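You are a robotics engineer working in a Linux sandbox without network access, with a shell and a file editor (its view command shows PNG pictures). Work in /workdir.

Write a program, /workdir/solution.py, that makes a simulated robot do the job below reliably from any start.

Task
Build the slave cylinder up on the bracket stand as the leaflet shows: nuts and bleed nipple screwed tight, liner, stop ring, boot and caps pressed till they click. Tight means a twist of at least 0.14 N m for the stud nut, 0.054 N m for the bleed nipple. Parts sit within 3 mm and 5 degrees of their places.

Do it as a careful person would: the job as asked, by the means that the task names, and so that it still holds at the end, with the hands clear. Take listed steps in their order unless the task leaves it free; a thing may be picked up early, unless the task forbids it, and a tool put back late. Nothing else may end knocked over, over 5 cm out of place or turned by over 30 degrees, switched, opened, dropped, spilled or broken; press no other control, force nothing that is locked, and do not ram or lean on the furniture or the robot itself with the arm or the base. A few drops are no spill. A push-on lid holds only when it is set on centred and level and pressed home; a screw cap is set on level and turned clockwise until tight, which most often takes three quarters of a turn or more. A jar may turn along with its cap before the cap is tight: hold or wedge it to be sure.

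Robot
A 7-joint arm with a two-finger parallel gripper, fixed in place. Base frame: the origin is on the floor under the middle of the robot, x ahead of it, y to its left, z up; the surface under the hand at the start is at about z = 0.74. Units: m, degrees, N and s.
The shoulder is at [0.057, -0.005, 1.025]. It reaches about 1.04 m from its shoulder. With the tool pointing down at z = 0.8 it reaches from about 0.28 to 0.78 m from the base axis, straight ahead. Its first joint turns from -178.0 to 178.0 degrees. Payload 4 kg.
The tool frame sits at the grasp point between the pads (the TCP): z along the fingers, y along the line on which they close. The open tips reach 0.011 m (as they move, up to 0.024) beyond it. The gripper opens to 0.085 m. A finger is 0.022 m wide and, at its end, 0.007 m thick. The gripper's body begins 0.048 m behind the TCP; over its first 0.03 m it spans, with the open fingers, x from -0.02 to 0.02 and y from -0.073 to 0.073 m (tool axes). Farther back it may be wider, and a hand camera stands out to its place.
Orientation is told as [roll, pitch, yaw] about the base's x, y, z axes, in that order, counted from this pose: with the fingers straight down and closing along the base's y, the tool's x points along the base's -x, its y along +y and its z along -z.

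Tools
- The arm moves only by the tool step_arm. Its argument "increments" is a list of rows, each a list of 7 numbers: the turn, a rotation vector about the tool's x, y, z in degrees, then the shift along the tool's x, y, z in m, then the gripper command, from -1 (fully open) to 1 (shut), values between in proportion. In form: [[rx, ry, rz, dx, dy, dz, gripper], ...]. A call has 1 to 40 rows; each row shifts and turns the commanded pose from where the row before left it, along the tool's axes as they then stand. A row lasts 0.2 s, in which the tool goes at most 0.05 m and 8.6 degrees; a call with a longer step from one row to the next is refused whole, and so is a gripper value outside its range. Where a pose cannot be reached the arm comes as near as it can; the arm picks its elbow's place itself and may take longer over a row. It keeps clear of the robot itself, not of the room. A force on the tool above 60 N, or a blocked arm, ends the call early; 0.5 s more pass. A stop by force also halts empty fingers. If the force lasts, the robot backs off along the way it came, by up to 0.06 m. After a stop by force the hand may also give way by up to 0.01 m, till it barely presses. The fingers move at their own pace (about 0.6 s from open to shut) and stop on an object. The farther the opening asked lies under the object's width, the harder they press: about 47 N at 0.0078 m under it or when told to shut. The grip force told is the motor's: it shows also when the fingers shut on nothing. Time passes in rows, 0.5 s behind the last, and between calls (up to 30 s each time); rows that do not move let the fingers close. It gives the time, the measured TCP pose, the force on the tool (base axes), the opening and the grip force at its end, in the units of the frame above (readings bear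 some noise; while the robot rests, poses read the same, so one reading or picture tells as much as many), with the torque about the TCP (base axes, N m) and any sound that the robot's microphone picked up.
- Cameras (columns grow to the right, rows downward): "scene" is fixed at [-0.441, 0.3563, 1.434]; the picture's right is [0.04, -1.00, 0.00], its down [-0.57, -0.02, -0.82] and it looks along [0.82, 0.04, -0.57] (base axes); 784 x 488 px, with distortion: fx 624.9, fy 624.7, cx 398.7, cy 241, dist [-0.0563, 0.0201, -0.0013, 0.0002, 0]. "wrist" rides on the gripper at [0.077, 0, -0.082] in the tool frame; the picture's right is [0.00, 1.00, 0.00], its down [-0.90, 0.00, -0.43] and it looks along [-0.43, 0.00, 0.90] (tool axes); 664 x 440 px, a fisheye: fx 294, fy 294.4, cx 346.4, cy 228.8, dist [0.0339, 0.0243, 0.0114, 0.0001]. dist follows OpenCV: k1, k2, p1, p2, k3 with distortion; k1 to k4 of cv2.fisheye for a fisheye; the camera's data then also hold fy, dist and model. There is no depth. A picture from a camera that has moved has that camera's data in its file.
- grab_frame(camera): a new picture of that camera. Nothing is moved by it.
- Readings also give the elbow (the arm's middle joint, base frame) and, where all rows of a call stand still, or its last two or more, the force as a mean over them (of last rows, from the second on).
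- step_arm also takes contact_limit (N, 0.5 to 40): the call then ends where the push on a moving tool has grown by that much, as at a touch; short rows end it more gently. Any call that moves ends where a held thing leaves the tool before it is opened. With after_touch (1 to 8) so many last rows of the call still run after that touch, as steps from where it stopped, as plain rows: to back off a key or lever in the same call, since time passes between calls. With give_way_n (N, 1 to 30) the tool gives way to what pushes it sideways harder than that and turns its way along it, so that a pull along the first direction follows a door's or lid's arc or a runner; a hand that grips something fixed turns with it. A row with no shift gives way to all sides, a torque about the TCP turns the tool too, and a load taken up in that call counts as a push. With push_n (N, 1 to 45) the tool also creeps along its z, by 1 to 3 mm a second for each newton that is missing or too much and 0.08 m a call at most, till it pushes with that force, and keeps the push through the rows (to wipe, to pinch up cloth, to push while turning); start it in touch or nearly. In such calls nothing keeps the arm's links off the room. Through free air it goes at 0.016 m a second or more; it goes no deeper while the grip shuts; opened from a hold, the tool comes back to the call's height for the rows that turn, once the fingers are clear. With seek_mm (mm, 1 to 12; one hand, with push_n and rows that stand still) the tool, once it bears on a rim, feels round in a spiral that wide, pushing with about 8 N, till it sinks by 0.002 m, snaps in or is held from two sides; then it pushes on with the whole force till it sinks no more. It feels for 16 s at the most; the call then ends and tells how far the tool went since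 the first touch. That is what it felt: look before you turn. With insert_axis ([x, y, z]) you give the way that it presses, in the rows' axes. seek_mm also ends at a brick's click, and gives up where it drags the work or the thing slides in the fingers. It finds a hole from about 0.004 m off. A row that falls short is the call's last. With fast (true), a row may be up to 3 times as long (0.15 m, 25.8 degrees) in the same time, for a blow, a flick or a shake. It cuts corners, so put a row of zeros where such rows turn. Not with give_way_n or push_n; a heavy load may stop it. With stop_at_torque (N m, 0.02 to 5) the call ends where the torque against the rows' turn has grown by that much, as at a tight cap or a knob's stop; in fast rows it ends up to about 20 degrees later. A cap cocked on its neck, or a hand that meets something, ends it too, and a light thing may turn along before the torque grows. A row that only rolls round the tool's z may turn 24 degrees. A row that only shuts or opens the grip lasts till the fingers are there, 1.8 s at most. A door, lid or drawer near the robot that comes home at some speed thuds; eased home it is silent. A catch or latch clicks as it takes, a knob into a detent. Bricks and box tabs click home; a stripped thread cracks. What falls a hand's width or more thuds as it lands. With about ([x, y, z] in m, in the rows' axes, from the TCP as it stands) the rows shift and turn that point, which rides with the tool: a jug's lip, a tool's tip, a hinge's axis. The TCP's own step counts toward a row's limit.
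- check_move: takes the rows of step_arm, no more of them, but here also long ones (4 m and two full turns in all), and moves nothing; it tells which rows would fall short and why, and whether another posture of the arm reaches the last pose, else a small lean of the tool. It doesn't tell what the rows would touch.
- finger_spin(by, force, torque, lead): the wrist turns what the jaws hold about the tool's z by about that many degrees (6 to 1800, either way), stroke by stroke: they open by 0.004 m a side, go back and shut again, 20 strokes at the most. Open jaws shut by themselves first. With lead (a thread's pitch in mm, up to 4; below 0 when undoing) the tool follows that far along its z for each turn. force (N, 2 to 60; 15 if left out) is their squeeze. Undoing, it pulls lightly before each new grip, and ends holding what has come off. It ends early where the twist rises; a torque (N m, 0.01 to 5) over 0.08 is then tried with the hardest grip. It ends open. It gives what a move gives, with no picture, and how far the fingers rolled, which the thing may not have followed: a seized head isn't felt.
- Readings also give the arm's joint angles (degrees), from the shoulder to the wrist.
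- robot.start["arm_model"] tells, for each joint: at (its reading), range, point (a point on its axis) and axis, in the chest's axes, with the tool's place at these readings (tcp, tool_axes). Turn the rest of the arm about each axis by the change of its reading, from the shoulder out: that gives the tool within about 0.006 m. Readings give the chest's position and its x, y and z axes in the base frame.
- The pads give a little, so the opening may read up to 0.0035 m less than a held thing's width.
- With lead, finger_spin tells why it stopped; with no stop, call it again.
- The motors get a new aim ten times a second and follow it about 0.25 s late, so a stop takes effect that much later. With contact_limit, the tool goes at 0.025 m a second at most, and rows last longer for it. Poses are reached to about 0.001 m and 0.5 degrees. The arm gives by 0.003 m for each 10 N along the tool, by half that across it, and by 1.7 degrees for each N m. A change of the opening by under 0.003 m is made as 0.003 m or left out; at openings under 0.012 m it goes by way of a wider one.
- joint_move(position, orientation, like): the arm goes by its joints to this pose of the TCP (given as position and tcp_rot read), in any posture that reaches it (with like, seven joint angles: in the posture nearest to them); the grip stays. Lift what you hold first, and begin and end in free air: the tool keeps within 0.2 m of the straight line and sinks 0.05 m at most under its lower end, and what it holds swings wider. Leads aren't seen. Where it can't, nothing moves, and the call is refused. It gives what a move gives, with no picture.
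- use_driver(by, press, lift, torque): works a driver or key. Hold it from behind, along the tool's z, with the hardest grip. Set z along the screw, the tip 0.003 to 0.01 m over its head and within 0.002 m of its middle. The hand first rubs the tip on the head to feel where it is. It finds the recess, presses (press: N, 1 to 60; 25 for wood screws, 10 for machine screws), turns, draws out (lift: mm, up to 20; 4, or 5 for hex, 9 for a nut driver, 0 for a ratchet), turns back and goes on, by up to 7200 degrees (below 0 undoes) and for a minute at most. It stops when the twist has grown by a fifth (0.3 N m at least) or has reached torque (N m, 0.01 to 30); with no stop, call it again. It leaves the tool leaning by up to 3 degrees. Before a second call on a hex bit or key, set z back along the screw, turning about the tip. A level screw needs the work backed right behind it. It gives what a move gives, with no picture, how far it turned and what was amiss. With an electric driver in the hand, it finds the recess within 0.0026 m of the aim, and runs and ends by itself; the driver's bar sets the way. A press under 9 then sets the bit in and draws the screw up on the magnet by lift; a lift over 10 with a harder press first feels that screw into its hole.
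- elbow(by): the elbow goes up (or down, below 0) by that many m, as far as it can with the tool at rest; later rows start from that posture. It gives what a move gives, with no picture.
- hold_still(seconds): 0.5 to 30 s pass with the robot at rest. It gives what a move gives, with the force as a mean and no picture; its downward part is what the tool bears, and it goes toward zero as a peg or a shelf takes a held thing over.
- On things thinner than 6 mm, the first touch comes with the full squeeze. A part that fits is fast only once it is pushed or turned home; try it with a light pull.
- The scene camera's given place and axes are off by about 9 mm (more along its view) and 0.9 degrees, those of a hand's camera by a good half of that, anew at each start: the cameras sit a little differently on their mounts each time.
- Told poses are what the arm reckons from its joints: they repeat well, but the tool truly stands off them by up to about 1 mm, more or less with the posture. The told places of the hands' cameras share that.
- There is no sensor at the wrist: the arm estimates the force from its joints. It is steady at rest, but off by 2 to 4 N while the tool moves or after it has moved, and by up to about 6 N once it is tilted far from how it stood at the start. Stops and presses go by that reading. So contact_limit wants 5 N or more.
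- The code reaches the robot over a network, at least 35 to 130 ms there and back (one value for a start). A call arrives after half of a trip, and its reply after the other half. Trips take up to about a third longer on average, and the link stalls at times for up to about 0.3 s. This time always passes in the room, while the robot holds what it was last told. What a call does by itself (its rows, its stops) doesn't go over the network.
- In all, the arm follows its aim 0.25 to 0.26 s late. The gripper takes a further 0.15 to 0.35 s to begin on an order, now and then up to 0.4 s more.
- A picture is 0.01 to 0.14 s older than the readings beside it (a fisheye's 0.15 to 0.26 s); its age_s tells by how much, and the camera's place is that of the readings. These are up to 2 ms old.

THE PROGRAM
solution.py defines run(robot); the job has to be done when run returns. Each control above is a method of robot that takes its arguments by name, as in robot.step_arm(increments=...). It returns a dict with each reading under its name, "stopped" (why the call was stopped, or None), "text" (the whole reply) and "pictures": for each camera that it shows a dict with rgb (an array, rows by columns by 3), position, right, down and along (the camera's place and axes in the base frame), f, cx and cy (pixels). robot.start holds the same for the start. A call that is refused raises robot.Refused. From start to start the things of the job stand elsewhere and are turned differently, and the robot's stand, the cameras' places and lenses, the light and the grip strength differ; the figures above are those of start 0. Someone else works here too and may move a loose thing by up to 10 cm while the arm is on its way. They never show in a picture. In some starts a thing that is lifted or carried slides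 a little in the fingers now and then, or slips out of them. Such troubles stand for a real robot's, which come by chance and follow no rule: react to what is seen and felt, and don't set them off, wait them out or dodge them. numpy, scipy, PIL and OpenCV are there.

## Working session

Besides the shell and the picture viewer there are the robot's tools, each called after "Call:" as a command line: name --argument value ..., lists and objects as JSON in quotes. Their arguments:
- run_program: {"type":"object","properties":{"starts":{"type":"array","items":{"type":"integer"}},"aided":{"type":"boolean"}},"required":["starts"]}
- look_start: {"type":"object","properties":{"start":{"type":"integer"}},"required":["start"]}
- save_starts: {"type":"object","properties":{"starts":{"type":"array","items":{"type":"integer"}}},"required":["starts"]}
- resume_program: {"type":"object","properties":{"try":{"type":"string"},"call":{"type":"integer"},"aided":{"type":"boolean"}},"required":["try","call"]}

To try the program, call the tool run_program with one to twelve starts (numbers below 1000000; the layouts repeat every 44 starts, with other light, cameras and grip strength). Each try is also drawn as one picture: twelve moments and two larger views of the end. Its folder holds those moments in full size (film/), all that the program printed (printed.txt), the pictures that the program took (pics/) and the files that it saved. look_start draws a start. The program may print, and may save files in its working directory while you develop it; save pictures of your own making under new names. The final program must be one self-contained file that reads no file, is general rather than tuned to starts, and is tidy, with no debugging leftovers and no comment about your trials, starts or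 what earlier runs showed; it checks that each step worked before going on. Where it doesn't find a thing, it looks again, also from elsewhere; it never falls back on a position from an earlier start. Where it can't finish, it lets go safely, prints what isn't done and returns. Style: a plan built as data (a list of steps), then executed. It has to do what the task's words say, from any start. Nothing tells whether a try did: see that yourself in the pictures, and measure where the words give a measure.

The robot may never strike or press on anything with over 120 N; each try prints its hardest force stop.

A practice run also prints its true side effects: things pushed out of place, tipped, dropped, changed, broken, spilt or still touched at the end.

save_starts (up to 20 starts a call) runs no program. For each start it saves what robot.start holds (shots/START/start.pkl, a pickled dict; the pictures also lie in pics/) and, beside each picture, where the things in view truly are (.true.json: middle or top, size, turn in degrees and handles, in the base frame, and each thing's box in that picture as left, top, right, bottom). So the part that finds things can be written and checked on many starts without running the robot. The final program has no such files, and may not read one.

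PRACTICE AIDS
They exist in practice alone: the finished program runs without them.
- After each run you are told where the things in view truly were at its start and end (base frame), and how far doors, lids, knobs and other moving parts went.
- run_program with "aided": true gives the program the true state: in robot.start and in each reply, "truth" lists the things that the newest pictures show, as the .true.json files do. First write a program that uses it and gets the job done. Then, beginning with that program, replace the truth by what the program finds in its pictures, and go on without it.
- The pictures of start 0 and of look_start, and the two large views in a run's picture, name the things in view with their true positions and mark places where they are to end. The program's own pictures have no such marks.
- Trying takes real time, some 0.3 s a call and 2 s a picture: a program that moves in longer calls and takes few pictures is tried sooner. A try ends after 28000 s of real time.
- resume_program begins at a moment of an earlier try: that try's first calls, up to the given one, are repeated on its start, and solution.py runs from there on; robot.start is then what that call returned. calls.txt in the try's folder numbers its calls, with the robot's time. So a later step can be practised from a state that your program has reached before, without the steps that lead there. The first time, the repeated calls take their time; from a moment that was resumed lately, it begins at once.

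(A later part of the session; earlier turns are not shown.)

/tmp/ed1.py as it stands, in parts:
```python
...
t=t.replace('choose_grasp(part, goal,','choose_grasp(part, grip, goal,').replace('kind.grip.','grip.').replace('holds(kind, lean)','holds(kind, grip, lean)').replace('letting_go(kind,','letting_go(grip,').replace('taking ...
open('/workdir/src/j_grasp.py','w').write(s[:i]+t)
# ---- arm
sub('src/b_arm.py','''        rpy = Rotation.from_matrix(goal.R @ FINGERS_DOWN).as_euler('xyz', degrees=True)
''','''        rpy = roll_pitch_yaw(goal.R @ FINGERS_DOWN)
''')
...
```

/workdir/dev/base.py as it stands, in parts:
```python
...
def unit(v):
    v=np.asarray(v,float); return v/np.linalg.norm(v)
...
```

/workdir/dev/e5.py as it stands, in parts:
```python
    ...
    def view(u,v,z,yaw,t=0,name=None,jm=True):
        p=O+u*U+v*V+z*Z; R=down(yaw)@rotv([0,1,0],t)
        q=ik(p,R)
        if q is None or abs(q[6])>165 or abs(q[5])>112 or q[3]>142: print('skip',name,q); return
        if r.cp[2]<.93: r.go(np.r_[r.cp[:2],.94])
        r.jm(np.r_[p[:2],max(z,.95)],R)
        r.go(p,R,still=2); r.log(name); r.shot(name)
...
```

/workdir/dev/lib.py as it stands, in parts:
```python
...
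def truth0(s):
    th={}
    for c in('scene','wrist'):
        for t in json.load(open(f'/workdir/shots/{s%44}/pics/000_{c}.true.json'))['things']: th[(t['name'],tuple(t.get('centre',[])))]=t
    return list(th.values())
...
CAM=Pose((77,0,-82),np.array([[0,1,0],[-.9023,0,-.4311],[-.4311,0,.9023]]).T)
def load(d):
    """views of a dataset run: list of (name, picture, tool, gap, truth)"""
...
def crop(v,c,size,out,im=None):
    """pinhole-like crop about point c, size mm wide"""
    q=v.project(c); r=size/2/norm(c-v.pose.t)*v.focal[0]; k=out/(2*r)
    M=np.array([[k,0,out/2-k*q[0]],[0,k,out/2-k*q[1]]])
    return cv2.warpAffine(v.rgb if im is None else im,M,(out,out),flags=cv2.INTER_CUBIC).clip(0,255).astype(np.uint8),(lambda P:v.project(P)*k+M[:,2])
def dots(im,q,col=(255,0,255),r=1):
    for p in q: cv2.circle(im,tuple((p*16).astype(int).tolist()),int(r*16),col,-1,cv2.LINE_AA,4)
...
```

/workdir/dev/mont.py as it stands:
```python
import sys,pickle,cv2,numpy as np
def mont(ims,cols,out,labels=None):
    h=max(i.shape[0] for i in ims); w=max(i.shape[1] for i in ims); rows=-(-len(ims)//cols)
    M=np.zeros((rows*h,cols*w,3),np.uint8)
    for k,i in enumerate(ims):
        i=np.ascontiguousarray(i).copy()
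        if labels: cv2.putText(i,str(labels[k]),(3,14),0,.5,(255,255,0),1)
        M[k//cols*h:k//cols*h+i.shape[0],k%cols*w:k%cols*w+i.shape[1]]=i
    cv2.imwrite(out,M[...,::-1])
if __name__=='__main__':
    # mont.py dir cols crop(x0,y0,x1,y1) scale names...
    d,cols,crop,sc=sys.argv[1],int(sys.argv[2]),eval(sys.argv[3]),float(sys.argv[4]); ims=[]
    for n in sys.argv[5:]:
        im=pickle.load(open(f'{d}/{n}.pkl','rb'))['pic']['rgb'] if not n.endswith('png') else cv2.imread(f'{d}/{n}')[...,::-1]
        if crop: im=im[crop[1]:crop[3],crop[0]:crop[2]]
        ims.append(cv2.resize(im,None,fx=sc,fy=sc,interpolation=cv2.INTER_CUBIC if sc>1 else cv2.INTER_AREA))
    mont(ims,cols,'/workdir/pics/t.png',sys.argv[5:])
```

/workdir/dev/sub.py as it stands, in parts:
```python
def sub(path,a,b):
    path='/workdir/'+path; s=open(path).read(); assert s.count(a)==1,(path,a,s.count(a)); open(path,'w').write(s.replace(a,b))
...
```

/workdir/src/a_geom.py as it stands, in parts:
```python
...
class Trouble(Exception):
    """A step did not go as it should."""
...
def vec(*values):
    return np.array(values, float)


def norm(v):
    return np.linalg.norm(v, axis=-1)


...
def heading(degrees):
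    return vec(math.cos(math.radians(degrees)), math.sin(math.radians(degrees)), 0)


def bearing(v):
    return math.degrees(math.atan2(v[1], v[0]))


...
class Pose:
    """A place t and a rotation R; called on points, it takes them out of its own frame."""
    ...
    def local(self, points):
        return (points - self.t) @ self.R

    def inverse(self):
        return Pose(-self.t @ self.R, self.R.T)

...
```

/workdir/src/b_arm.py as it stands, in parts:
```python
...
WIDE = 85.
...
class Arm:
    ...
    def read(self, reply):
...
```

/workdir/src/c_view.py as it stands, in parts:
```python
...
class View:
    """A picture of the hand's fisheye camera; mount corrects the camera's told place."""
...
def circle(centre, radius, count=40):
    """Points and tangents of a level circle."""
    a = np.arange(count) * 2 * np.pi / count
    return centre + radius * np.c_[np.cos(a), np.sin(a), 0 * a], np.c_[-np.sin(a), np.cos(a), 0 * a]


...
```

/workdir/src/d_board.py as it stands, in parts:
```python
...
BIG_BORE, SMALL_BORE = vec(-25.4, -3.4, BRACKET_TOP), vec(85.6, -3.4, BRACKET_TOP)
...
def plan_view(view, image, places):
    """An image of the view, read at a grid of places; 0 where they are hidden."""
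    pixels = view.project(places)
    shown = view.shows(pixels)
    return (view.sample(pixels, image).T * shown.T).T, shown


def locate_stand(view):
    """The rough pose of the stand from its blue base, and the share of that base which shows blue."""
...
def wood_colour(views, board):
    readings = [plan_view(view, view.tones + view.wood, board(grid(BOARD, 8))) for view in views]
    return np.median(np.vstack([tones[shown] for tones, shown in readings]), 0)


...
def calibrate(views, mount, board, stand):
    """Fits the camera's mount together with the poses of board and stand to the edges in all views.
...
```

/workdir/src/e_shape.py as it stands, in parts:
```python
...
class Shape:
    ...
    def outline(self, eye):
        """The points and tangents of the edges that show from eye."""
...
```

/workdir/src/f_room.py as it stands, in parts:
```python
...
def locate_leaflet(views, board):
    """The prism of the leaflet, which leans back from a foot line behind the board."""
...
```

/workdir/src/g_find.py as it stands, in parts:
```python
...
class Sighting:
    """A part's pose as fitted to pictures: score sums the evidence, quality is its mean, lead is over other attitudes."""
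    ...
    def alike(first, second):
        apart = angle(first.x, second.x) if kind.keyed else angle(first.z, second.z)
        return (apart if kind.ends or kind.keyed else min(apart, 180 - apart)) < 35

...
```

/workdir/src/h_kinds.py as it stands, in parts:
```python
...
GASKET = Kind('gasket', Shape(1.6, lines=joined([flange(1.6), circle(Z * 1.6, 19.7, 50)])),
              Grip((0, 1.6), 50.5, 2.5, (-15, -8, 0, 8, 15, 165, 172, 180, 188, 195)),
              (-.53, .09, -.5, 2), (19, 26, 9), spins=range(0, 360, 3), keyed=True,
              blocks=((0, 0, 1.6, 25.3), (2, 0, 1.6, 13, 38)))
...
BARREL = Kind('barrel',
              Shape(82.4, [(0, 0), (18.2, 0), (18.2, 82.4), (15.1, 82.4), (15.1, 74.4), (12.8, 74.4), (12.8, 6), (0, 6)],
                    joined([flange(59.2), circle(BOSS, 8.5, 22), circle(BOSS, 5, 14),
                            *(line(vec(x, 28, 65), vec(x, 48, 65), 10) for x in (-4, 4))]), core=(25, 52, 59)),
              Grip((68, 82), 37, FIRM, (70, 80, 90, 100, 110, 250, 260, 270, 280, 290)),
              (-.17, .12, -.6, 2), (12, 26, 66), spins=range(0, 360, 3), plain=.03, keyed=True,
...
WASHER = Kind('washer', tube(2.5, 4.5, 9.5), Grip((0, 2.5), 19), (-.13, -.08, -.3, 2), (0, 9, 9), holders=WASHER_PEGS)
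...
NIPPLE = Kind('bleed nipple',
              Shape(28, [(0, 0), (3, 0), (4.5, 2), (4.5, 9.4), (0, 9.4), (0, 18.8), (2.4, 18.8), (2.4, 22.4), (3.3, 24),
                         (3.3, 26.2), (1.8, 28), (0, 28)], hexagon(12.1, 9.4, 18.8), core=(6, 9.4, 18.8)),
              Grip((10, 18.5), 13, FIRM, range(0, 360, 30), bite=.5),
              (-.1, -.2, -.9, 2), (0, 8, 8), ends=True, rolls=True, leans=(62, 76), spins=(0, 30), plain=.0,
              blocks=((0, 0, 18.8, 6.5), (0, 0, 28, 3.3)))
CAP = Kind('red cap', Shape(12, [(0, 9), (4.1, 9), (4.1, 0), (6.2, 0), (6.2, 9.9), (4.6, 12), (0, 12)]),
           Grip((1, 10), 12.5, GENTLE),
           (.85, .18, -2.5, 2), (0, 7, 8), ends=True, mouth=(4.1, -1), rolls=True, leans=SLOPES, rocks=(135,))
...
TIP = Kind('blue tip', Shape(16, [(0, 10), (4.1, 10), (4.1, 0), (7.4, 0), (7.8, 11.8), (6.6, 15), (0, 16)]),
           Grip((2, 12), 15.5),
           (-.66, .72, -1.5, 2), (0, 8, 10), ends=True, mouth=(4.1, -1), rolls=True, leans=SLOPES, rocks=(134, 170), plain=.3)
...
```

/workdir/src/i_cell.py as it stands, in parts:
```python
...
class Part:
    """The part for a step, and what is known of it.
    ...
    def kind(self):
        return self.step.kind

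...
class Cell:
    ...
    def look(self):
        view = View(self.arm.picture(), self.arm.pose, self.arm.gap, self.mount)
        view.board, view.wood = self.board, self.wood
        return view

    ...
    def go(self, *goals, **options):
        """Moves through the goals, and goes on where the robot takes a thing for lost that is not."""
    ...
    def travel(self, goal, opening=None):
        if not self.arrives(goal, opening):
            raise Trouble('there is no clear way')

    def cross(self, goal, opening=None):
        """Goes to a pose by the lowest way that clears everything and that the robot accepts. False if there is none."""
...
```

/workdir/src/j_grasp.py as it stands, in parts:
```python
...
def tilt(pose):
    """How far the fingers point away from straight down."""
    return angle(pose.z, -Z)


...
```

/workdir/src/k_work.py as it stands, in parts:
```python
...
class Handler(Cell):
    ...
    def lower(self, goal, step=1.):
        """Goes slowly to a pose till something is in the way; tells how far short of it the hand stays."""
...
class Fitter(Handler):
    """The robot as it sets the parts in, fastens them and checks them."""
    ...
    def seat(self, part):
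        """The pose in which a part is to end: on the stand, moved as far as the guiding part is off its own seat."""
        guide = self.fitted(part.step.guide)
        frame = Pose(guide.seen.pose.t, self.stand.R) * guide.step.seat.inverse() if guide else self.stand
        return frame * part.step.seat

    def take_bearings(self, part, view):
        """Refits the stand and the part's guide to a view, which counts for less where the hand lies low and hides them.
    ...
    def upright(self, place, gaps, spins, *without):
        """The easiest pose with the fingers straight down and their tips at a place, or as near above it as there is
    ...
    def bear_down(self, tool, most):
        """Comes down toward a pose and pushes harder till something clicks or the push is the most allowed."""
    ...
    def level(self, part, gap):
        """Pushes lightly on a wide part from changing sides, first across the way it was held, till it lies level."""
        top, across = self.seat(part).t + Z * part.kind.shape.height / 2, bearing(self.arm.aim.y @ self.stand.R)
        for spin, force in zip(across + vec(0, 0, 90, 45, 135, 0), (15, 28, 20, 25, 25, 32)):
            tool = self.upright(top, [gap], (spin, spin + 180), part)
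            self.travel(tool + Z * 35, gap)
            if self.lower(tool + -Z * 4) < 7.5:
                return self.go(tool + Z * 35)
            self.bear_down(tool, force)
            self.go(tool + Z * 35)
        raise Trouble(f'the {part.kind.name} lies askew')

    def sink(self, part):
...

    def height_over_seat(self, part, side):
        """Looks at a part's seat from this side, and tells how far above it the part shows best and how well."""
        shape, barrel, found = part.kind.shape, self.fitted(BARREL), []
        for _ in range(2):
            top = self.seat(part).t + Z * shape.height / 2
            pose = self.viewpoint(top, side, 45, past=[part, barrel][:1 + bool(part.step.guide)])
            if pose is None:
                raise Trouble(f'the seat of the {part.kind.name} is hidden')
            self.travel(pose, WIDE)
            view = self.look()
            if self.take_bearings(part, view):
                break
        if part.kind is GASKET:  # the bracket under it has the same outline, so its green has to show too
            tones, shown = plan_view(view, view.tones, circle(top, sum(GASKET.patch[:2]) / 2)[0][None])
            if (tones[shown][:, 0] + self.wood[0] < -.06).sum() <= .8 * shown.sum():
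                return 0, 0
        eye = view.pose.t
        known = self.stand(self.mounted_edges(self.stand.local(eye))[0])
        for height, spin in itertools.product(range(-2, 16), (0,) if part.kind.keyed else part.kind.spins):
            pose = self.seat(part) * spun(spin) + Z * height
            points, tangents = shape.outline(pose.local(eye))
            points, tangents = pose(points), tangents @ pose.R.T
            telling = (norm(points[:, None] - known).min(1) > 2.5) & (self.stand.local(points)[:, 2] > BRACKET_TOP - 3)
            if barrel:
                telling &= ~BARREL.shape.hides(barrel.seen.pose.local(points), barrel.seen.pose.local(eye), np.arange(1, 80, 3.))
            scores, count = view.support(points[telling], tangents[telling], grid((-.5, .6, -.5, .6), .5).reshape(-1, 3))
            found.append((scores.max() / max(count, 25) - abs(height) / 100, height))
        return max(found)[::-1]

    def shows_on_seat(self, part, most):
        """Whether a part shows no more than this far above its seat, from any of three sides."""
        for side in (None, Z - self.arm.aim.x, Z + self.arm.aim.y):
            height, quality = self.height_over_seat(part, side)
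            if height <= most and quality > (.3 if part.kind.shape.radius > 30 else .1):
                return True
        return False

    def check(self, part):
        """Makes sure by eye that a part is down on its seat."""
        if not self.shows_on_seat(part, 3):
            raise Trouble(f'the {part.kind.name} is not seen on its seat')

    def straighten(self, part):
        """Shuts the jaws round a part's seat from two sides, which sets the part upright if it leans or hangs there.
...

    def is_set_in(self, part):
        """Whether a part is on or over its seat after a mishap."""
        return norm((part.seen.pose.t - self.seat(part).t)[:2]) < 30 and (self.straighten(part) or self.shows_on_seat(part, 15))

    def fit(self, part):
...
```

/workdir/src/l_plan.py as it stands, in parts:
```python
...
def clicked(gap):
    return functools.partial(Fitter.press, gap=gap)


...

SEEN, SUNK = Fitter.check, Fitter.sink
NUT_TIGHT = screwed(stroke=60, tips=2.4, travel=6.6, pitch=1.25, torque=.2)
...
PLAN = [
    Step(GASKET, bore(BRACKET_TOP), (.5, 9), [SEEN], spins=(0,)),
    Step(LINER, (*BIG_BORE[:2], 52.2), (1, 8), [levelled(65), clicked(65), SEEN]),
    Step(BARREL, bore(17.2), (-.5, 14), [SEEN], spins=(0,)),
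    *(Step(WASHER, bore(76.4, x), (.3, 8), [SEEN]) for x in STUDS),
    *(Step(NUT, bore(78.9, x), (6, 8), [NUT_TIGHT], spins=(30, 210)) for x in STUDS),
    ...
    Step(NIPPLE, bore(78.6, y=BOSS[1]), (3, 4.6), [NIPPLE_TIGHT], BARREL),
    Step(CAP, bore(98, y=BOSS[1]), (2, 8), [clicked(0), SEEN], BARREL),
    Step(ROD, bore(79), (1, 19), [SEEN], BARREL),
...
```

View /workdir/pics/t.png

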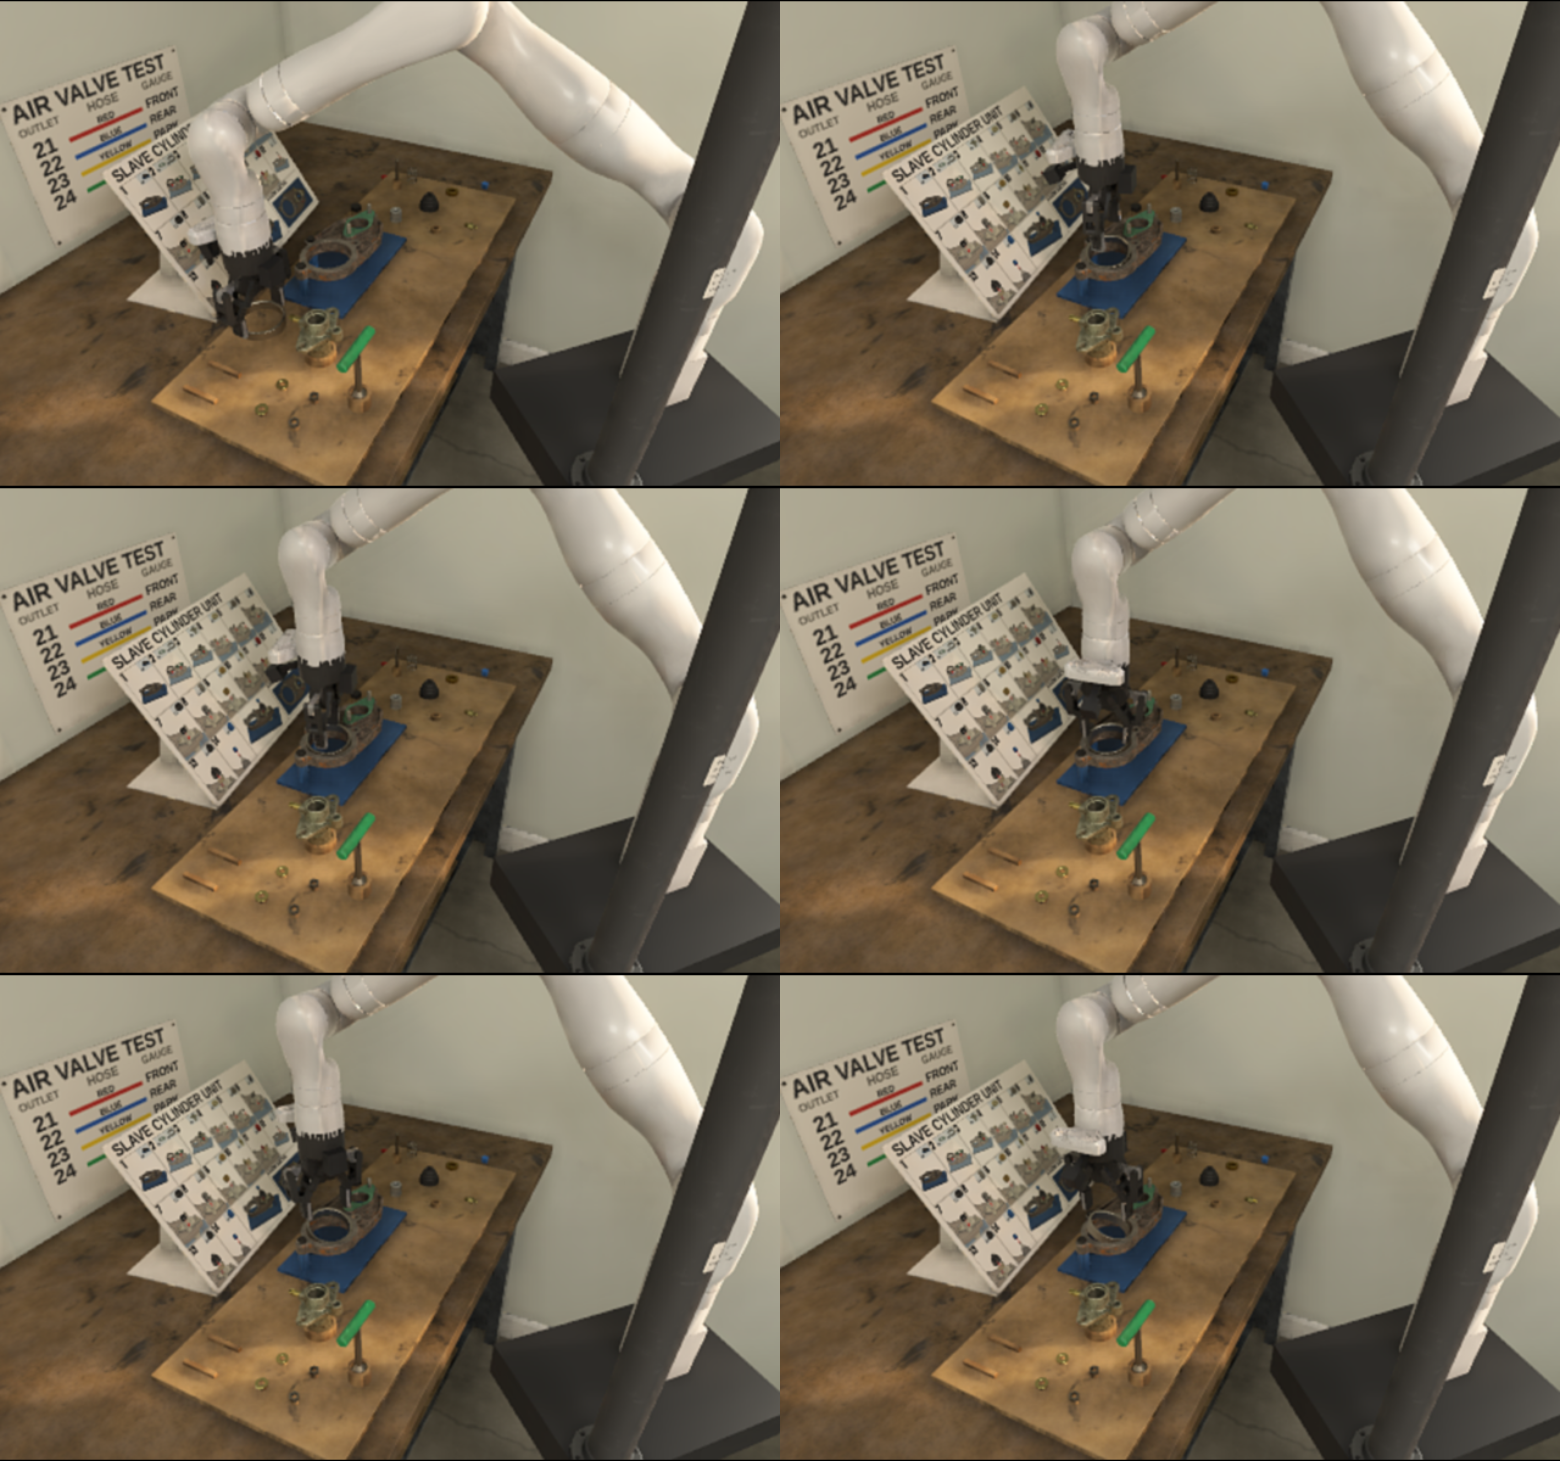

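```bash
cd /workdir/dev; cat ../src/j_grasp.py | sed -n 1,200p; grep -n "BRACKET_TOP *=" ../src/*.py; grep -h "grasp_for red cap" ../runs/0[5-8]*/log.txt | grep -v None | awk '{print $10,$14}' | sed 's/.*->//' | sort -n | uniq -c | tr '\n' ';'
```

```text
# ---------------------------------------------------------------- choosing a grasp

HOVER = 16.


@dataclass
class Goal:
    """Where a part is to go: poses that will do, the least and most height above them at which it may be let go,
    how far the fingers may lean then, and what each pose costs later on."""
    poses: list
    drop: tuple
    slant: float = 95.
    costs: list = ()


@dataclass
class Grasp:
    """A way to take a part to a goal: the tool's pose in the part's frame, and the part's pose where it is let go."""
    cost: float
    grip: Grip
    hold: Pose
    opening: float
    release: Pose


def spun(degrees):
    return Pose(R=turn(Z * degrees))


def tilt(pose):
    """How far the fingers point away from straight down."""
    return angle(pose.z, -Z)


@functools.cache
def holds(kind, grip, lean):
    """The tool poses in a part's frame, leaning so far about its y, with enough of it between the pads: (cost, pose)."""
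    tip, length, found = tip_reach(grip.width), grip.zone[1] - grip.zone[0], []
    zone = Z * (np.linspace(*grip.zone, 31)[:, None] - kind.shape.height / 2)
    R = turn(Y * lean) @ FINGERS_DOWN
    depths = np.arange(2.5 - length / 2, length / 2 + 4.6, max(.7, length / 10))
    for aside, depth in itertools.product((0, -3, 3, -6, 6, -8, 8), depths):
        hold = Pose(zone.mean(0) - R @ (aside, 0, tip - depth), R)
        x, _, z = hold.local(zone).T
        share = np.clip(np.minimum(11 - abs(x), tip - z) / 3.5, 0, 1).mean()
        if share > grip.bite and abs(aside) <= grip.play:
            found.append((3 * (1 - share) + abs(aside) / 8 + abs(depth) / 40, Pose(R=turn(X * lean * grip.skew / 90)) * hold))
    return found


def strain(tool, rise):
    """What it costs the arm to stand at this pose and that much above it; None where it cannot."""
    postures = [posture(tool), posture(tool + Z * rise)]
    if all(q is not None for q in postures):
        beyond = [(45 - q[3], q[3] - 125, abs(q[4]) - 130, q[5] - 100, abs(q[6]) - 120, abs(q[6]) - 155) for q in postures]
        return (np.maximum(0, beyond) / (10, 10, 40, 10, 60, 3)).sum(1).max()


def taking(part, grip, tool, fixed, loose):
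    """What it costs to bring the hand round a part at this pose, and the opening for that; None where it cannot be done."""
    grazing = tool + Z * max(0, 3.9 - part.kind.shape.height)
    if clearance(grazing, grip.width, fixed, enough=1) < .9:
        return None
    for spare in (12, 8, 5):
        opening = min(WIDE, grip.width + spare)
        room = clearance(tool, opening, loose, enough=7)
        if room > 1.5 + spare / 4 and clearance(grazing, opening, fixed + part.prisms(), enough=1) > .9:
            return (7 - room) / 4 + (12 - spare) / 6, opening


def reachable(goal, hold):
    """The poses of a goal that the arm can bring a part to with this hold, cheapest first: (cost, pose)."""
    found = []
    for place, later in itertools.zip_longest(goal.poses, goal.costs, fillvalue=0):
        tool = place * hold
        cost = strain(tool, goal.drop[1] + HOVER + 20) if tilt(tool) < goal.slant else None
        if cost is not None:
            found.append((cost + later + (tilt(tool) / 35) ** 2 + 2 * max(0, -tool.x[2]), place))
    return sorted(found, key=lambda pair: pair[0])


def letting_go(grip, hold, places, drop, prisms):
    """The least cost of letting a part go over one of the places, (cost, pose), and its pose then; or None."""
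    (least, most), best, failures = drop, None, 0
    for cost, pose in places:
        if failures > 7 + len(places) // 3 or (best and cost > best[0] - .3):
            break
        tool = pose * hold + Z * least
        lift = lift_needed(tool, min(WIDE, grip.width + 6), prisms)
        if lift <= most - least:
            lift = max(lift, lift_needed(tool, grip.width, prisms))
        cost += lift / (most - least + 1)
        if lift <= most - least and (best is None or cost < best[0]):
            best = cost, pose + Z * (least + lift)
        else:
            failures += 1
    return best


def choose_grasp(part, grip, goal, fixed, loose):
    """The best grasp that takes a part from where it rests to the goal, or None."""
    kind, pose, options = part.kind, part.seen.pose, []
    floor = pose(kind.shape.hull)[:, 2].min() - 7
    tips = vec(*[(x, y * grip.width / 2, tip_reach(grip.width)) for x in (-11, 11) for y in (-1, 1)])

    @functools.cache
    def places(lean, keyed):
        return reachable(goal, spun(keyed) * holds(kind, grip, lean)[0][1])

    @functools.cache
    def release(lean, keyed, hold):
        return letting_go(grip, spun(keyed) * hold, places(lean, keyed), goal.drop, fixed + loose)

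    for lean, spin in itertools.product((-90, 90) if grip.skew else range(-170, 181, 10), grip.spins):
        turned, keyed = pose * spun(spin), spin * kind.keyed
        tool = turned * holds(kind, grip, lean)[0][1]
        allowed = tilt(tool) < 53 and sum(angle(tool.z, barred) < 12 for barred in part.barred) < 2
        cost = strain(tool, HOVER + kind.shape.height) if allowed and places(lean, keyed) else None
        if cost is not None:
            cost += (tilt(tool) / 30) ** 2 + 2 * abs(tool.y[2]) + places(lean, keyed)[0][0]
            options += [(cost + more, lean, spin, hold) for more, hold in holds(kind, grip, lean)
                        if turned(hold(tips))[:, 2].min() > floor]
    best, patience = None, 150
    for cost, lean, spin, hold in sorted(options, key=lambda option: option[0]):
        if best and (cost > best.cost - .3 or patience < 0):
            break
        keyed = spin * kind.keyed
        if release(lean, keyed, hold):
            effort, place = release(lean, keyed, hold)
            cost += effort - places(lean, keyed)[0][0]
            if best is None or cost < best.cost - .3:
                patience -= best is not None
                take = taking(part, grip, pose * spun(spin) * hold, fixed, loose)
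                if take and (best is None or cost + take[0] < best.cost):
                    best = Grasp(cost + take[0], grip, spun(spin) * hold, take[1], place * spun(keyed - spin))
    return best


def choose_shove(part, prisms, far=30.):
    """The best way to push a part along the ground with the back of a finger: (tool pose, shift), or None."""
    hull, middle = part.seen.pose(part.kind.shape.hull), part.seen.pose.t
    floor, options = hull[:, 2].min(), []
    walls = [p for p in prisms if p[2] > floor + 3]
    for way in map(heading, range(0, 360, 15)):
        room = [np.maximum(*distances(hull + way * k, walls)).min() for k in np.linspace(0, far, 6)]
        if min(room) > min(room[0], 2) - 2:
            behind = vec(*middle[:2], floor) + way * (((hull - middle) @ way).min() - 14)
            cost = way @ unit(middle * (1, 1, 0)) * np.clip(norm(middle[:2]) / 200 - 2.7, -1, 1) - min(room[-1], 25) / 10
            for R, aside in itertools.product(LOOKS[abs(LOOKS[:, :, 1] @ way) > .95], (0, -6, 6, -11, 11)):
                tool = Pose(behind - R @ (aside, 0, tip_reach(0)), R)
                options.append((cost + tilt(tool) / 24 + abs(aside) / 10, tool, way))
    for _, tool, way in sorted(options, key=lambda option: option[0]):
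        track = [tool + way * k for k in np.linspace(0, far + 7, 4)]
        if all(strain(pose, 40) is not None for pose in track[::3]):
            lifts = list(itertools.takewhile(lambda lift: lift < middle[2] - floor + 1,
                                             (lift_needed(pose, 0, prisms, margin=1.2) for pose in track)))
            if len(lifts) == len(track):
                return tool + Z * max(lifts), way * far
    return None


../src/d_board.py:5:STAND_BASE, STAND_BASE_TOP, BRACKET_TOP = (-99.1, 158.8, -70.8, 63.9), 10.8, 68.2
      1 0 0.2;     31 0 2.0;      1 10 0.2;      2 10 2.0;      3 80 6.2;      1 90 5.0;
```

```bash
cd /workdir/dev; cat > t_y3.py <<'E'
from lib import *
import types
def raw(run,s):
    out=[]
    for f in sorted(glob.glob(f'/workdir/runs/{run}_start{s}/pics/*_wrist.json')):
        j=json.load(open(f)); j['rgb']=cv2.imread(f[:-4]+'png')[...,::-1]; v=View(j,Pose(),85,Pose()); out.append((f[-14:-11],j,v.told*CAM.inverse()))
    return out
def cell(run,s):
    R=raw(run,s); c=Fitter.__new__(Fitter); c.mount=Pose(); c.parts=[Part(x) for x in PLAN]; c.held=c.load=None
    V=[View(j,t,85,Pose()) for _,j,t in R[1:8]]
    st,_=locate_stand(V[0]); c.mount,c.board,c.stand=calibrate(V,Pose(),None,st); c.wood=wood_colour(V,c.board)
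    for v in V: v.board,v.wood=c.board,c.wood
    c.leaflet=locate_leaflet(V,c.board)
    return c,{n:(j,t) for n,j,t in R}
def at(c,e,gap=85):
    c.arm=types.SimpleNamespace(picture=lambda:e[0],pose=e[1],aim=e[1],gap=gap); c.travel=lambda *a:None
def upto(c,n):
    for p in c.parts[:n]: p.seen=Sighting(c.seat(p),'standing'); p.fitted=True
if __name__=='__main__':
    c,R=cell('085',142); upto(c,3)
    for n,k in (('151',3),('175',4)):
        at(c,R[n]); p=c.parts[k]; p.seen=Sighting(c.seat(p),'standing')
        for _ in range(3): print(n,c.height_over_seat(p,None))
    c,R=cell('085',137); upto(c,12); p=c.parts[12]
    print(c.stand.local(R['447'][1].t),c.stand.local(c.seat(p).t),R['447'][1].z@c.stand.R)
    at(c,R['447'],11); v=c.look(); print(c.stand.local(c.stand.t))
    for _ in range(3): c.take_bearings(p,v); print(c.seat(p).t)
    ims=[]
    for n in ('434','438','447'):
        at(c,R[n],11); v=c.look(); im,pr=crop(v,R[n][1].t+R[n][1].z*22,60,520); im=im.copy()
        if n=='447':
            pose=c.seat(c.parts[11]); dots(im,pr(pose(NIPPLE.shape.outline(pose.local(v.pose.t))[0])))
            for h in range(0,60,5): dots(im,pr(c.seat(p).t[None]+Z*(h+6)),(0,255,0),2)
        ims.append(im)
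    cv2.imwrite('/workdir/pics/t.png',np.hstack(ims)[...,::-1])
E
time python t_y3.py
```

```text
151 (-2, np.float64(0.31428880090104183))
151 (-2, np.float64(0.23494458183976405))
151 (-2, np.float64(0.23505307282561325))
175 (0, np.float64(0.5474477328520605))
175 (0, np.float64(0.53559466901356))
175 (0, np.float64(0.5211236040152089))
[105.48 -41.74 142.62] [ 85.6 -36.4 104. ] [-0.84  0.22 -0.5 ]
[0. 0. 0.]
[459.08 338.58 856.  ]
[459.15 338.64 856.  ]
[459.2 338.7 856. ]
real	0m17.108s
user	0m17.379s
sys	0m1.097s
```

View /workdir/pics/t.png

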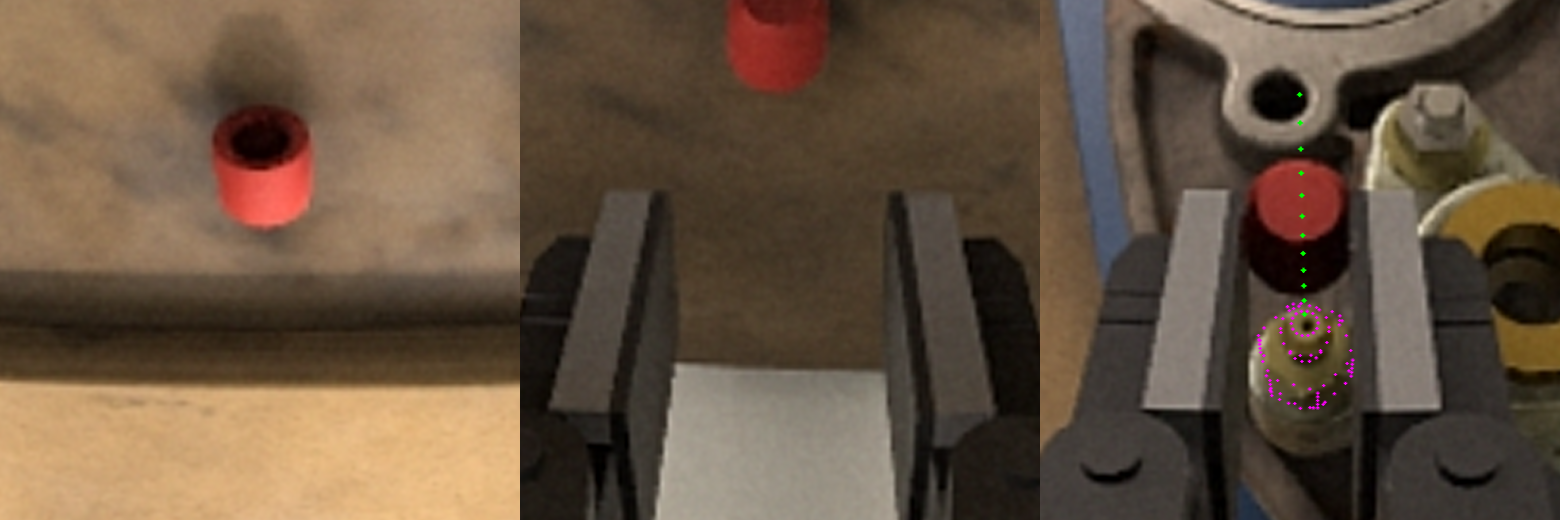

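```bash
cd /workdir/dev; grep -n "def plan_view" -A16 ../src/*.py | cut -d- -f3- ; grep -n "tones" ../src/c_view.py | head; cat > t_y4.py <<'E'
from t_y3 import *
from multiprocessing import Pool
def feat(v,top):
    w=unit((v.pose.t-top)*(1,1,0)); b=bearing(w)
    P=np.array([top+heading(b+a)*r for a in range(-100,101,10) for r in (6.5,7.5)])
    t,s=plan_view(v,v.tones,P[None]); t=t[s]
    return np.percentile(t[:,1],[25,50,75]) if len(t)>5 else np.full(3,np.nan)
def one(a):
    run,s=a
    try:
        c,R=cell(run,s)
    except Exception as e: return []
    upto(c,3); out=[]
    for k in (3,4):
        p=c.parts[k]; p.seen=Sighting(c.seat(p),'standing'); top=c.seat(p).t+Z*1.25
        for n,(j,t) in list(R.items())[8:45]:
            if norm(t.t+t.z*45-top)<4:
                at(c,R[n]); st=c.stand; h=c.height_over_seat(p,None); h=c.height_over_seat(p,None); v=c.look(); top=c.seat(p).t+Z*1.25
                o=c.parts[7-k]; 
                out.append((run,s,k,n,h[0],round(h[1],2),feat(v,top),feat(v,top+c.stand.R@vec(0,0,0)+unit(np.cross(Z,c.stand.x))*0-unit(top-c.stand(SMALL_BORE)-Z*(top-c.stand(SMALL_BORE))[2])*0)[1]*0, feat(v,c.seat(o).t+Z*1.25) if k==3 else None)); break
    return out
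if __name__=='__main__':
    A=[('085',s) for s in (128,133,136,137,138,140,141,142,143,144,145)]+[('083',s) for s in range(124,136)]
    with Pool(os.cpu_count()) as P:
        for o in P.map(one,A):
            for r in o: print(*r[:7],r[8])
E
nproc; time OMP_NUM_THREADS=1 timeout 400 python t_y4.py
```

```text
../src/d_board.py:28:def plan_view(view, image, places):
    """An image of the view, read at a grid of places; 0 where they are hidden."""
    pixels = view.project(places)
    shown = view.shows(pixels)
    return (view.sample(pixels, image).T * shown.T).T, shown


def locate_stand(view):
    """The rough pose of the stand from its blue base, and the share of that base which shows blue."""
    red, green, blue = cv2.GaussianBlur(view.rgb, (0, 0), 1).transpose(2, 0, 1) + 4
    is_blue = ((blue > 1.28 * red) & (blue > 1.08 * green)).astype(np.float32)
    x0, x1, y0, y1 = STAND_BASE
    size, best = (round((x1 - x0) / 3), round((y1 - y0) / 3)), (-1, None)
    for yaw in range(0, 180, 3):
        frame = Pose((*view.pose.t[:2], BOARD_LEVEL + STAND_BASE_TOP), turn(Z * yaw))
        seen, _ = plan_view(view, is_blue, frame(grid((-600, 600, -600, 600), 3)))
        inside, around = (cv2.boxFilter(seen, -1, (size[0] + k, size[1] + k), normalize=False) for k in (0, 12))
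50:    def tones(self):
2
085 128 3 149 0 0.64 [-0.15 -0.11 -0.1 ] [0.04 0.09 0.13]
085 128 4 173 2 0.53 [-0.12 -0.1  -0.06] None
085 133 3 166 -1 0.51 [-0.13 -0.11 -0.09] [0.02 0.05 0.12]
085 133 4 190 -1 0.45 [-0.13 -0.08 -0.01] None
085 136 3 177 0 0.65 [-0.12 -0.09 -0.08] [0.05 0.07 0.08]
085 136 4 201 0 0.52 [-0.11 -0.07 -0.05] None
085 137 3 148 0 0.53 [-0.15 -0.1  -0.08] [0.02 0.08 0.1 ]
085 137 4 172 -1 0.5 [-0.13 -0.06  0.  ] None
085 138 3 172 0 0.56 [-0.13 -0.09 -0.07] [0.07 0.1  0.11]
085 138 4 196 1 0.51 [-0.11 -0.07 -0.03] None
085 140 3 148 0 0.5 [-0.16 -0.14 -0.12] [0.08 0.1  0.12]
085 140 4 172 1 0.45 [-0.15 -0.12 -0.1 ] None
085 141 3 152 1 0.47 [-0.17 -0.14 -0.12] [-0.01  0.03  0.06]
085 141 4 176 1 0.51 [-0.15 -0.11 -0.09] None
085 142 3 151 -2 0.23 [-0.4  -0.36 -0.21] [0.05 0.09 0.1 ]
085 142 4 175 1 0.54 [-0.13 -0.1  -0.08] None
085 143 3 151 -1 0.51 [-0.16 -0.12 -0.11] [0.03 0.07 0.11]
085 143 4 175 -1 0.49 [-0.12 -0.1  -0.08] None
085 144 3 146 0 0.62 [-0.16 -0.13 -0.12] [0.03 0.07 0.09]
085 144 4 170 1 0.68 [-0.15 -0.11 -0.09] None
085 145 3 146 -1 0.65 [-0.17 -0.14 -0.13] [0.03 0.1  0.12]
085 145 4 169 0 0.54 [-0.15 -0.12 -0.11] None
083 124 3 177 0 0.45 [-0.17 -0.14 -0.12] [-0.01  0.06  0.09]
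083 124 4 201 0 0.66 [-0.14 -0.11 -0.09] None
083 125 3 151 -1 0.48 [-0.14 -0.11 -0.09] [0.08 0.09 0.17]
083 125 4 175 -1 0.44 [-0.12 -0.06 -0.02] None
083 126 3 146 0 0.46 [-0.16 -0.13 -0.12] [0.04 0.06 0.1 ]
083 126 4 169 0 0.51 [-0.15 -0.11 -0.09] None
083 127 3 147 0 0.52 [-0.14 -0.06  0.  ] [0.05 0.07 0.1 ]
083 127 4 171 0 0.55 [-0.12 -0.02  0.  ] None
083 128 3 195 0 0.66 [-0.15 -0.12 -0.1 ] [0.04 0.09 0.13]
083 128 4 218 0 0.52 [-0.13 -0.08 -0.05] None
083 129 3 167 0 0.49 [-0.15 -0.11 -0.1 ] [0.06 0.07 0.09]
083 129 4 192 1 0.59 [-0.12 -0.09 -0.07] None
083 130 3 145 1 0.4 [-0.16 -0.13 -0.11] [0.02 0.05 0.12]
083 130 4 169 2 0.43 [-0.14 -0.12 -0.1 ] None
083 131 3 147 0 0.68 [-0.15 -0.11 -0.1 ] [0.03 0.06 0.11]
083 131 4 172 0 0.65 [-0.14 -0.11 -0.08] None
083 132 3 149 0 0.61 [-0.16 -0.14 -0.13] [0.01 0.09 0.13]
083 132 4 173 0 0.53 [-0.15 -0.13 -0.11] None
083 133 3 151 0 0.68 [-0.14 -0.1  -0.08] [0.05 0.07 0.12]
083 133 4 175 0 0.63 [-0.15 -0.1  -0.03] None
083 134 3 152 1 0.41 [-0.3  -0.26 -0.23] [0.12 0.13 0.15]
083 134 4 176 0 0.57 [-0.14 -0.11 -0.09] None
083 135 3 157 0 0.44 [-0.16 -0.13 -0.11] [0.02 0.06 0.1 ]
083 135 4 182 0 0.58 [-0.13 -0.11 -0.09] None
real	1m38.245s
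user	2m55.121s
sys	0m12.446s
```

```bash
cd /workdir/dev; cat > t_y5.py <<'E'
from lib import *
import re
for d in sorted(glob.glob('/workdir/runs/0[5-8]*_start*')):
    if not os.path.exists(d+'/calls.txt'): continue
    C=[l.split() for l in open(d+'/calls.txt')]; C=[c for c in C if len(c)==4]
    G=[i for i,c in enumerate(C) if c[3]=='grab_frame']
    F=sorted(glob.glob(d+'/pics/*_wrist.json'))[1:]
    if len(F)!=len(G) or len(F)<35: continue
    Zs=[]
    for f in F:
        j=json.load(open(f)); R=np.array([j['right'],j['down'],j['along']]).T; t=Pose(vec(*j['position'])*1000,R)*CAM.inverse(); Zs.append(t)
    # barrel hover: first z~930
    b=[i for i,t in enumerate(Zs) if i>8 and abs(t.t[2]-930)<3]
    if not b: continue
    c=Zs[b[0]].t
    over=[i for i,t in enumerate(Zs) if i>b[0]+8 and norm(((t.t+t.z*20)-c)[:2])<12 and 897<t.t[2]<915]
    if len(over)<3: continue
    txt=open(d+'/printed.txt').read()
    s=[i for i in over if abs(Zs[i].t[2]-901.5)<2.2][:1]
    if not s: continue
    i=s[0]; T=[float(x[1]) for x in C[G[i]:G[i+1]]]
    print(d[14:],'STUCK' if 'piston sticks' in txt else '', '%.0f'%tilt(Zs[i]), ' '.join('%.1f'%x for x in np.diff(T)[1:-2]))
E
python t_y5.py; grep -h "grasp_for cup seal" ../runs/0[5-8]*/log.txt | grep -v None | awk '{print $10,$14}' | sed 's/.*->//' | sort -n | uniq -c | tr '\n' ';'; ls e*.py | tail -5
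```

```text
065_start112  10 4.1 1.1 0.8 1.9 5.0 0.7 1.0
065_start113 STUCK 0 4.7 1.5 0.7 2.0 5.0 0.7 0.8
065_start114  0 4.1 1.1 0.8 1.8 4.9 0.7 0.8
065_start117  10 4.2 1.2 1.0 2.1 5.8 0.8 0.9
065_start118  0 4.2 1.1 0.8 1.8 4.9 0.8 0.8
065_start119  0 4.2 1.2 1.5 2.5 5.0 0.9 0.8
065_start120  0 4.6 0.8 0.7 1.8 5.0 0.7 0.8
065_start121  0 4.2 1.1 0.8 1.9 5.0 0.8 0.8
065_start122  0 4.3 1.2 0.8 1.8 5.0 0.8 0.9
065_start123  0 4.2 1.3 0.8 2.0 5.1 0.8 0.9
066_start113  0 4.2 1.1 1.5 1.8 4.9 0.8 0.8
066_start115  0 4.2 1.2 0.7 2.1 5.0 0.9 0.8
066_start116  0 4.2 1.1 0.8 1.9 5.0 0.7 0.8
083_start124  0 4.2 1.4 0.8 2.0 5.0 0.8 0.9
083_start125  0 4.2 1.2 0.8 1.8 5.0 0.8 0.9
083_start126  0 4.1 1.2 0.7 1.8 5.0 0.7 1.6
083_start127  0 
083_start128  0 4.2 1.2 0.8 2.0 5.0 0.8 0.8
083_start129  0 4.2 0.9 0.8 1.8 4.9 0.8 0.8
083_start130  0 4.1 1.3 0.8 1.8 5.0 0.7 0.8
083_start131  0 4.1 1.1 0.9 2.0 5.0 0.9 0.8
083_start132  70 6.1 1.1 1.2 1.2 3.7 1.9 8.6 1.7 0.8
083_start133  0 4.2 1.3 0.8 1.8 5.1 0.8 0.9
083_start134  0 4.2 1.2 0.7 1.8 4.9 0.8 0.8
083_start135  0 4.2 1.2 0.8 2.1 5.0 0.8 0.8
085_start128 STUCK 0 4.2 1.2 0.7 1.9 5.0 0.7 1.0
085_start133  0 4.2 1.1 0.8 2.1 5.0 1.0 0.8
085_start136  0 4.2 1.1 0.8 1.8 5.1 0.8 0.8
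085_start137  0 4.2 1.1 0.8 2.0 5.0 0.8 0.8
085_start138  0 4.1 1.2 0.9 1.9 5.0 0.8 0.7
085_start140  0 
085_start141  0 5.0 1.2 0.7 1.9 4.9 0.8 0.8
085_start143  0 4.1 1.2 0.7 1.8 5.0 0.7 0.8
085_start144  0 4.2 0.9 0.7 2.0 5.0 0.7 0.8
085_start145  0 4.2 1.1 0.8 1.8 5.0 0.7 0.8
     38 0 38.7;      2 10 0.2;      3 10 39.2;      1 50 2.6;      2 60 4.5;      1 70 0.2;      1 70 1.6;e7.py
e8.py
e9.py
edge.py
ends.py
```

```bash
cd /workdir/dev; rm -rf /tmp/src_bak13; cp -r ../src /tmp/src_bak13; cat sub.py | head -20; cat > /tmp/ed1.py <<'E'
import sys; sys.path.insert(0,'/workdir/dev')
from sub import *
f='src/k_work.py'
sub(f,'''        """Pushes lightly on a wide part from changing sides, first across the way it was held, till it lies level."""
        top, across = self.seat(part).t + Z * part.kind.shape.height / 2, bearing(self.arm.aim.y @ self.stand.R)
''','''        """Pushes lightly on a wide part from changing sides, first across the way it was held, till it lies level.
        One that stays wedged is taken out again, by the two sides that stand alike."""
        top, across = self.seat(part).t + Z * part.kind.shape.height / 2, bearing(self.arm.aim.y @ self.stand.R)
        heights = {}
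''')
sub(f,'''            if self.lower(tool + -Z * 4) < 7.5:
                return self.go(tool + Z * 35)
            self.bear_down(tool, force)
            self.go(tool + Z * 35)
        raise Trouble(f'the {part.kind.name} lies askew')
''','''            heights[spin] = self.lower(tool + -Z * 4)
            if heights[spin] < 7.5:
                return self.go(tool + Z * 35)
            self.bear_down(tool, force)
            self.go(tool + Z * 35)
        self.regrip(part, top + Z * 1.5, min(heights, key=heights.get))
        raise Trouble(f'the {part.kind.name} lies askew')

    def regrip(self, part, place, spin):
        """Grips what stands out of its bore of a wedged part, the finger tips at this place."""
        grip = part.kind.grip
        tool = self.upright(place, [grip.width, WIDE], (spin, spin + 180), part)
        self.travel(tool + Z * 35, WIDE)
        self.lower(tool, 2)
        self.go(grip.width - grip.squeeze, still=1)
        self.held, self.grip, self.hold = part, grip, part.seen.pose.inverse() * self.arm.aim
        self.load = self.hold.local(part.kind.shape.hull[::3])
''')
sub(f,'''        if part.kind is GASKET:  # the bracket under it has the same outline, so its green has to show too
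            tones, shown = plan_view(view, view.tones, circle(top, sum(GASKET.patch[:2]) / 2)[0][None])
            if (tones[shown][:, 0] + self.wood[0] < -.06).sum() <= .8 * shown.sum():
                return 0, 0
        eye = view.pose.t
''','''        if not self.shows_colour(part.kind, view, top):
            return 0, 0
        eye = view.pose.t
''')
sub(f,'''    def height_over_seat(self, part, side):
''','''    def shows_colour(self, kind, view, top):
        """Whether the gasket's green or a washer's yellow shows round this place. What lies under these has a like outline."""
        if kind is GASKET:
            tones, shown = plan_view(view, view.tones, circle(top, sum(GASKET.patch[:2]) / 2)[0][None])
            return (tones[shown][:, 0] + self.wood[0] < -.06).sum() > .8 * shown.sum()
        if kind is WASHER:
            ways = bearing(view.pose.t - top) + np.arange(-100, 101, 5)
            tones, shown = plan_view(view, view.tones, vec(*(top + heading(way) * 7 for way in ways))[None])
            return (tones[shown][:, 1] < -.04).sum() > .2 * shown.sum()
        return True

    def height_over_seat(self, part, side):
''')
sub(f,'''    def is_set_in(self, part):
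        """Whether a part is on or over its seat after a mishap."""
        return norm((part.seen.pose.t - self.seat(part).t)[:2]) < 30 and (self.straighten(part) or self.shows_on_seat(part, 15))
''','''    def settle(self, part):
        """Makes sure by eye that a part is down on its stud. Unless that is plain, it may hang there and is centred first."""
        height, quality = self.height_over_seat(part, None)
        if height > 3 or quality < .38:
            self.straighten(part)
            self.check(part)

    def is_set_in(self, part):
        """Whether a part is on or over its seat after a mishap. A cap has to be felt, as what it goes on looks much like it."""
        if norm((part.seen.pose.t - self.seat(part).t)[:2]) > 30:
            return False
        return self.straighten(part) or part.kind not in (CAP, TIP) and self.shows_on_seat(part, 15)
''')
f='src/l_plan.py'
sub(f,'SEEN, SUNK = Fitter.check, Fitter.sink','SEEN, SETTLED, SUNK = Fitter.check, Fitter.settle, Fitter.sink')
sub(f,'(.3, 8), [SEEN])','(.3, 8), [SETTLED])')
sub(f,'(2, 8), [clicked(0), SEEN], BARREL),','(2, 8), [clicked(0), SEEN], BARREL, slant=25),')
E
cd /workdir; python /tmp/ed1.py; cd dev; python - <<'E'
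from lib import *
for s in range(44):
    T=truth0(s); c=[t for t in T if t['name']=='red dust cap']
    if c and c[0]['tilt']>10: print(s,c[0]['tilt'],c[0]['centre'])
E
ls -t e*.py | head -3; cat $(ls -t e[0-9]*.py | head -1) | head -40; cat mk.sh
```

```text
def sub(path,a,b):
    path='/workdir/'+path; s=open(path).read(); assert s.count(a)==1,(path,a,s.count(a)); open(path,'w').write(s.replace(a,b))
def subdef(path,name,new):
    """replace the def/class block called name"""
    import re
    path='/workdir/'+path; L=open(path).read().split('\n'); idx=[i for i,l in enumerate(L) if re.match(r'\s*(def|class) '+name+r'\b',l)]; assert len(idx)==1,(name,idx)
    i=idx[0]; ind=len(L[i])-len(L[i].lstrip()); j=i+1
    while j<len(L) and (not L[j].strip() or len(L[j])-len(L[j].lstrip())>ind): j+=1
    while not L[j-1].strip(): j-=1
    L[i:j]=new.strip('\n').split('\n') if new.strip() else []; open(path,'w').write('\n'.join(L))
0 88 [0.626, 0.003, 0.746]
1 88 [0.579, -0.044, 0.746]
5 90 [0.701, 0.036, 0.746]
36 88 [0.685, 0.102, 0.746]
38 180 [0.484, -0.507, 0.746]
e36.py
e35.py
e34.py

def run(robot):
    arm=Arm(robot); home=arm.aim
    def say(tag): print('%-10s t %.1f gap %.1f sq %.0f dz %.1f F %s %s'%(tag,arm.reply['t'],arm.gap,arm.squeeze,arm.pose.t[2]-home.t[2],arm.force,arm.stopped[:42]))
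    say('start'); wide=arm.gap
    for trial in range(3):
        arm.move(4.,still=1); say('close')
        if trial<2:
            if arm.stopped: arm.move(4.,still=1); say('again')
            if arm.stopped: arm.move(4.,still=1); say('again')
        arm.move(still=3); say('wait'); arm.move(still=3); say('wait')
        arm.move(wide,home,still=2); say('open')
    for order in (9.,0.):
        arm.move(order,still=1); say('close %d'%order); arm.move(still=3); say('wait'); arm.move(wide,home,still=2)
#!/bin/bash
# mk.sh extra.py : src/a..  + extra -> solution.py
cd /workdir; cat "$@" > solution.py; python3 -c "import ast;ast.parse(open('solution.py').read())"
```

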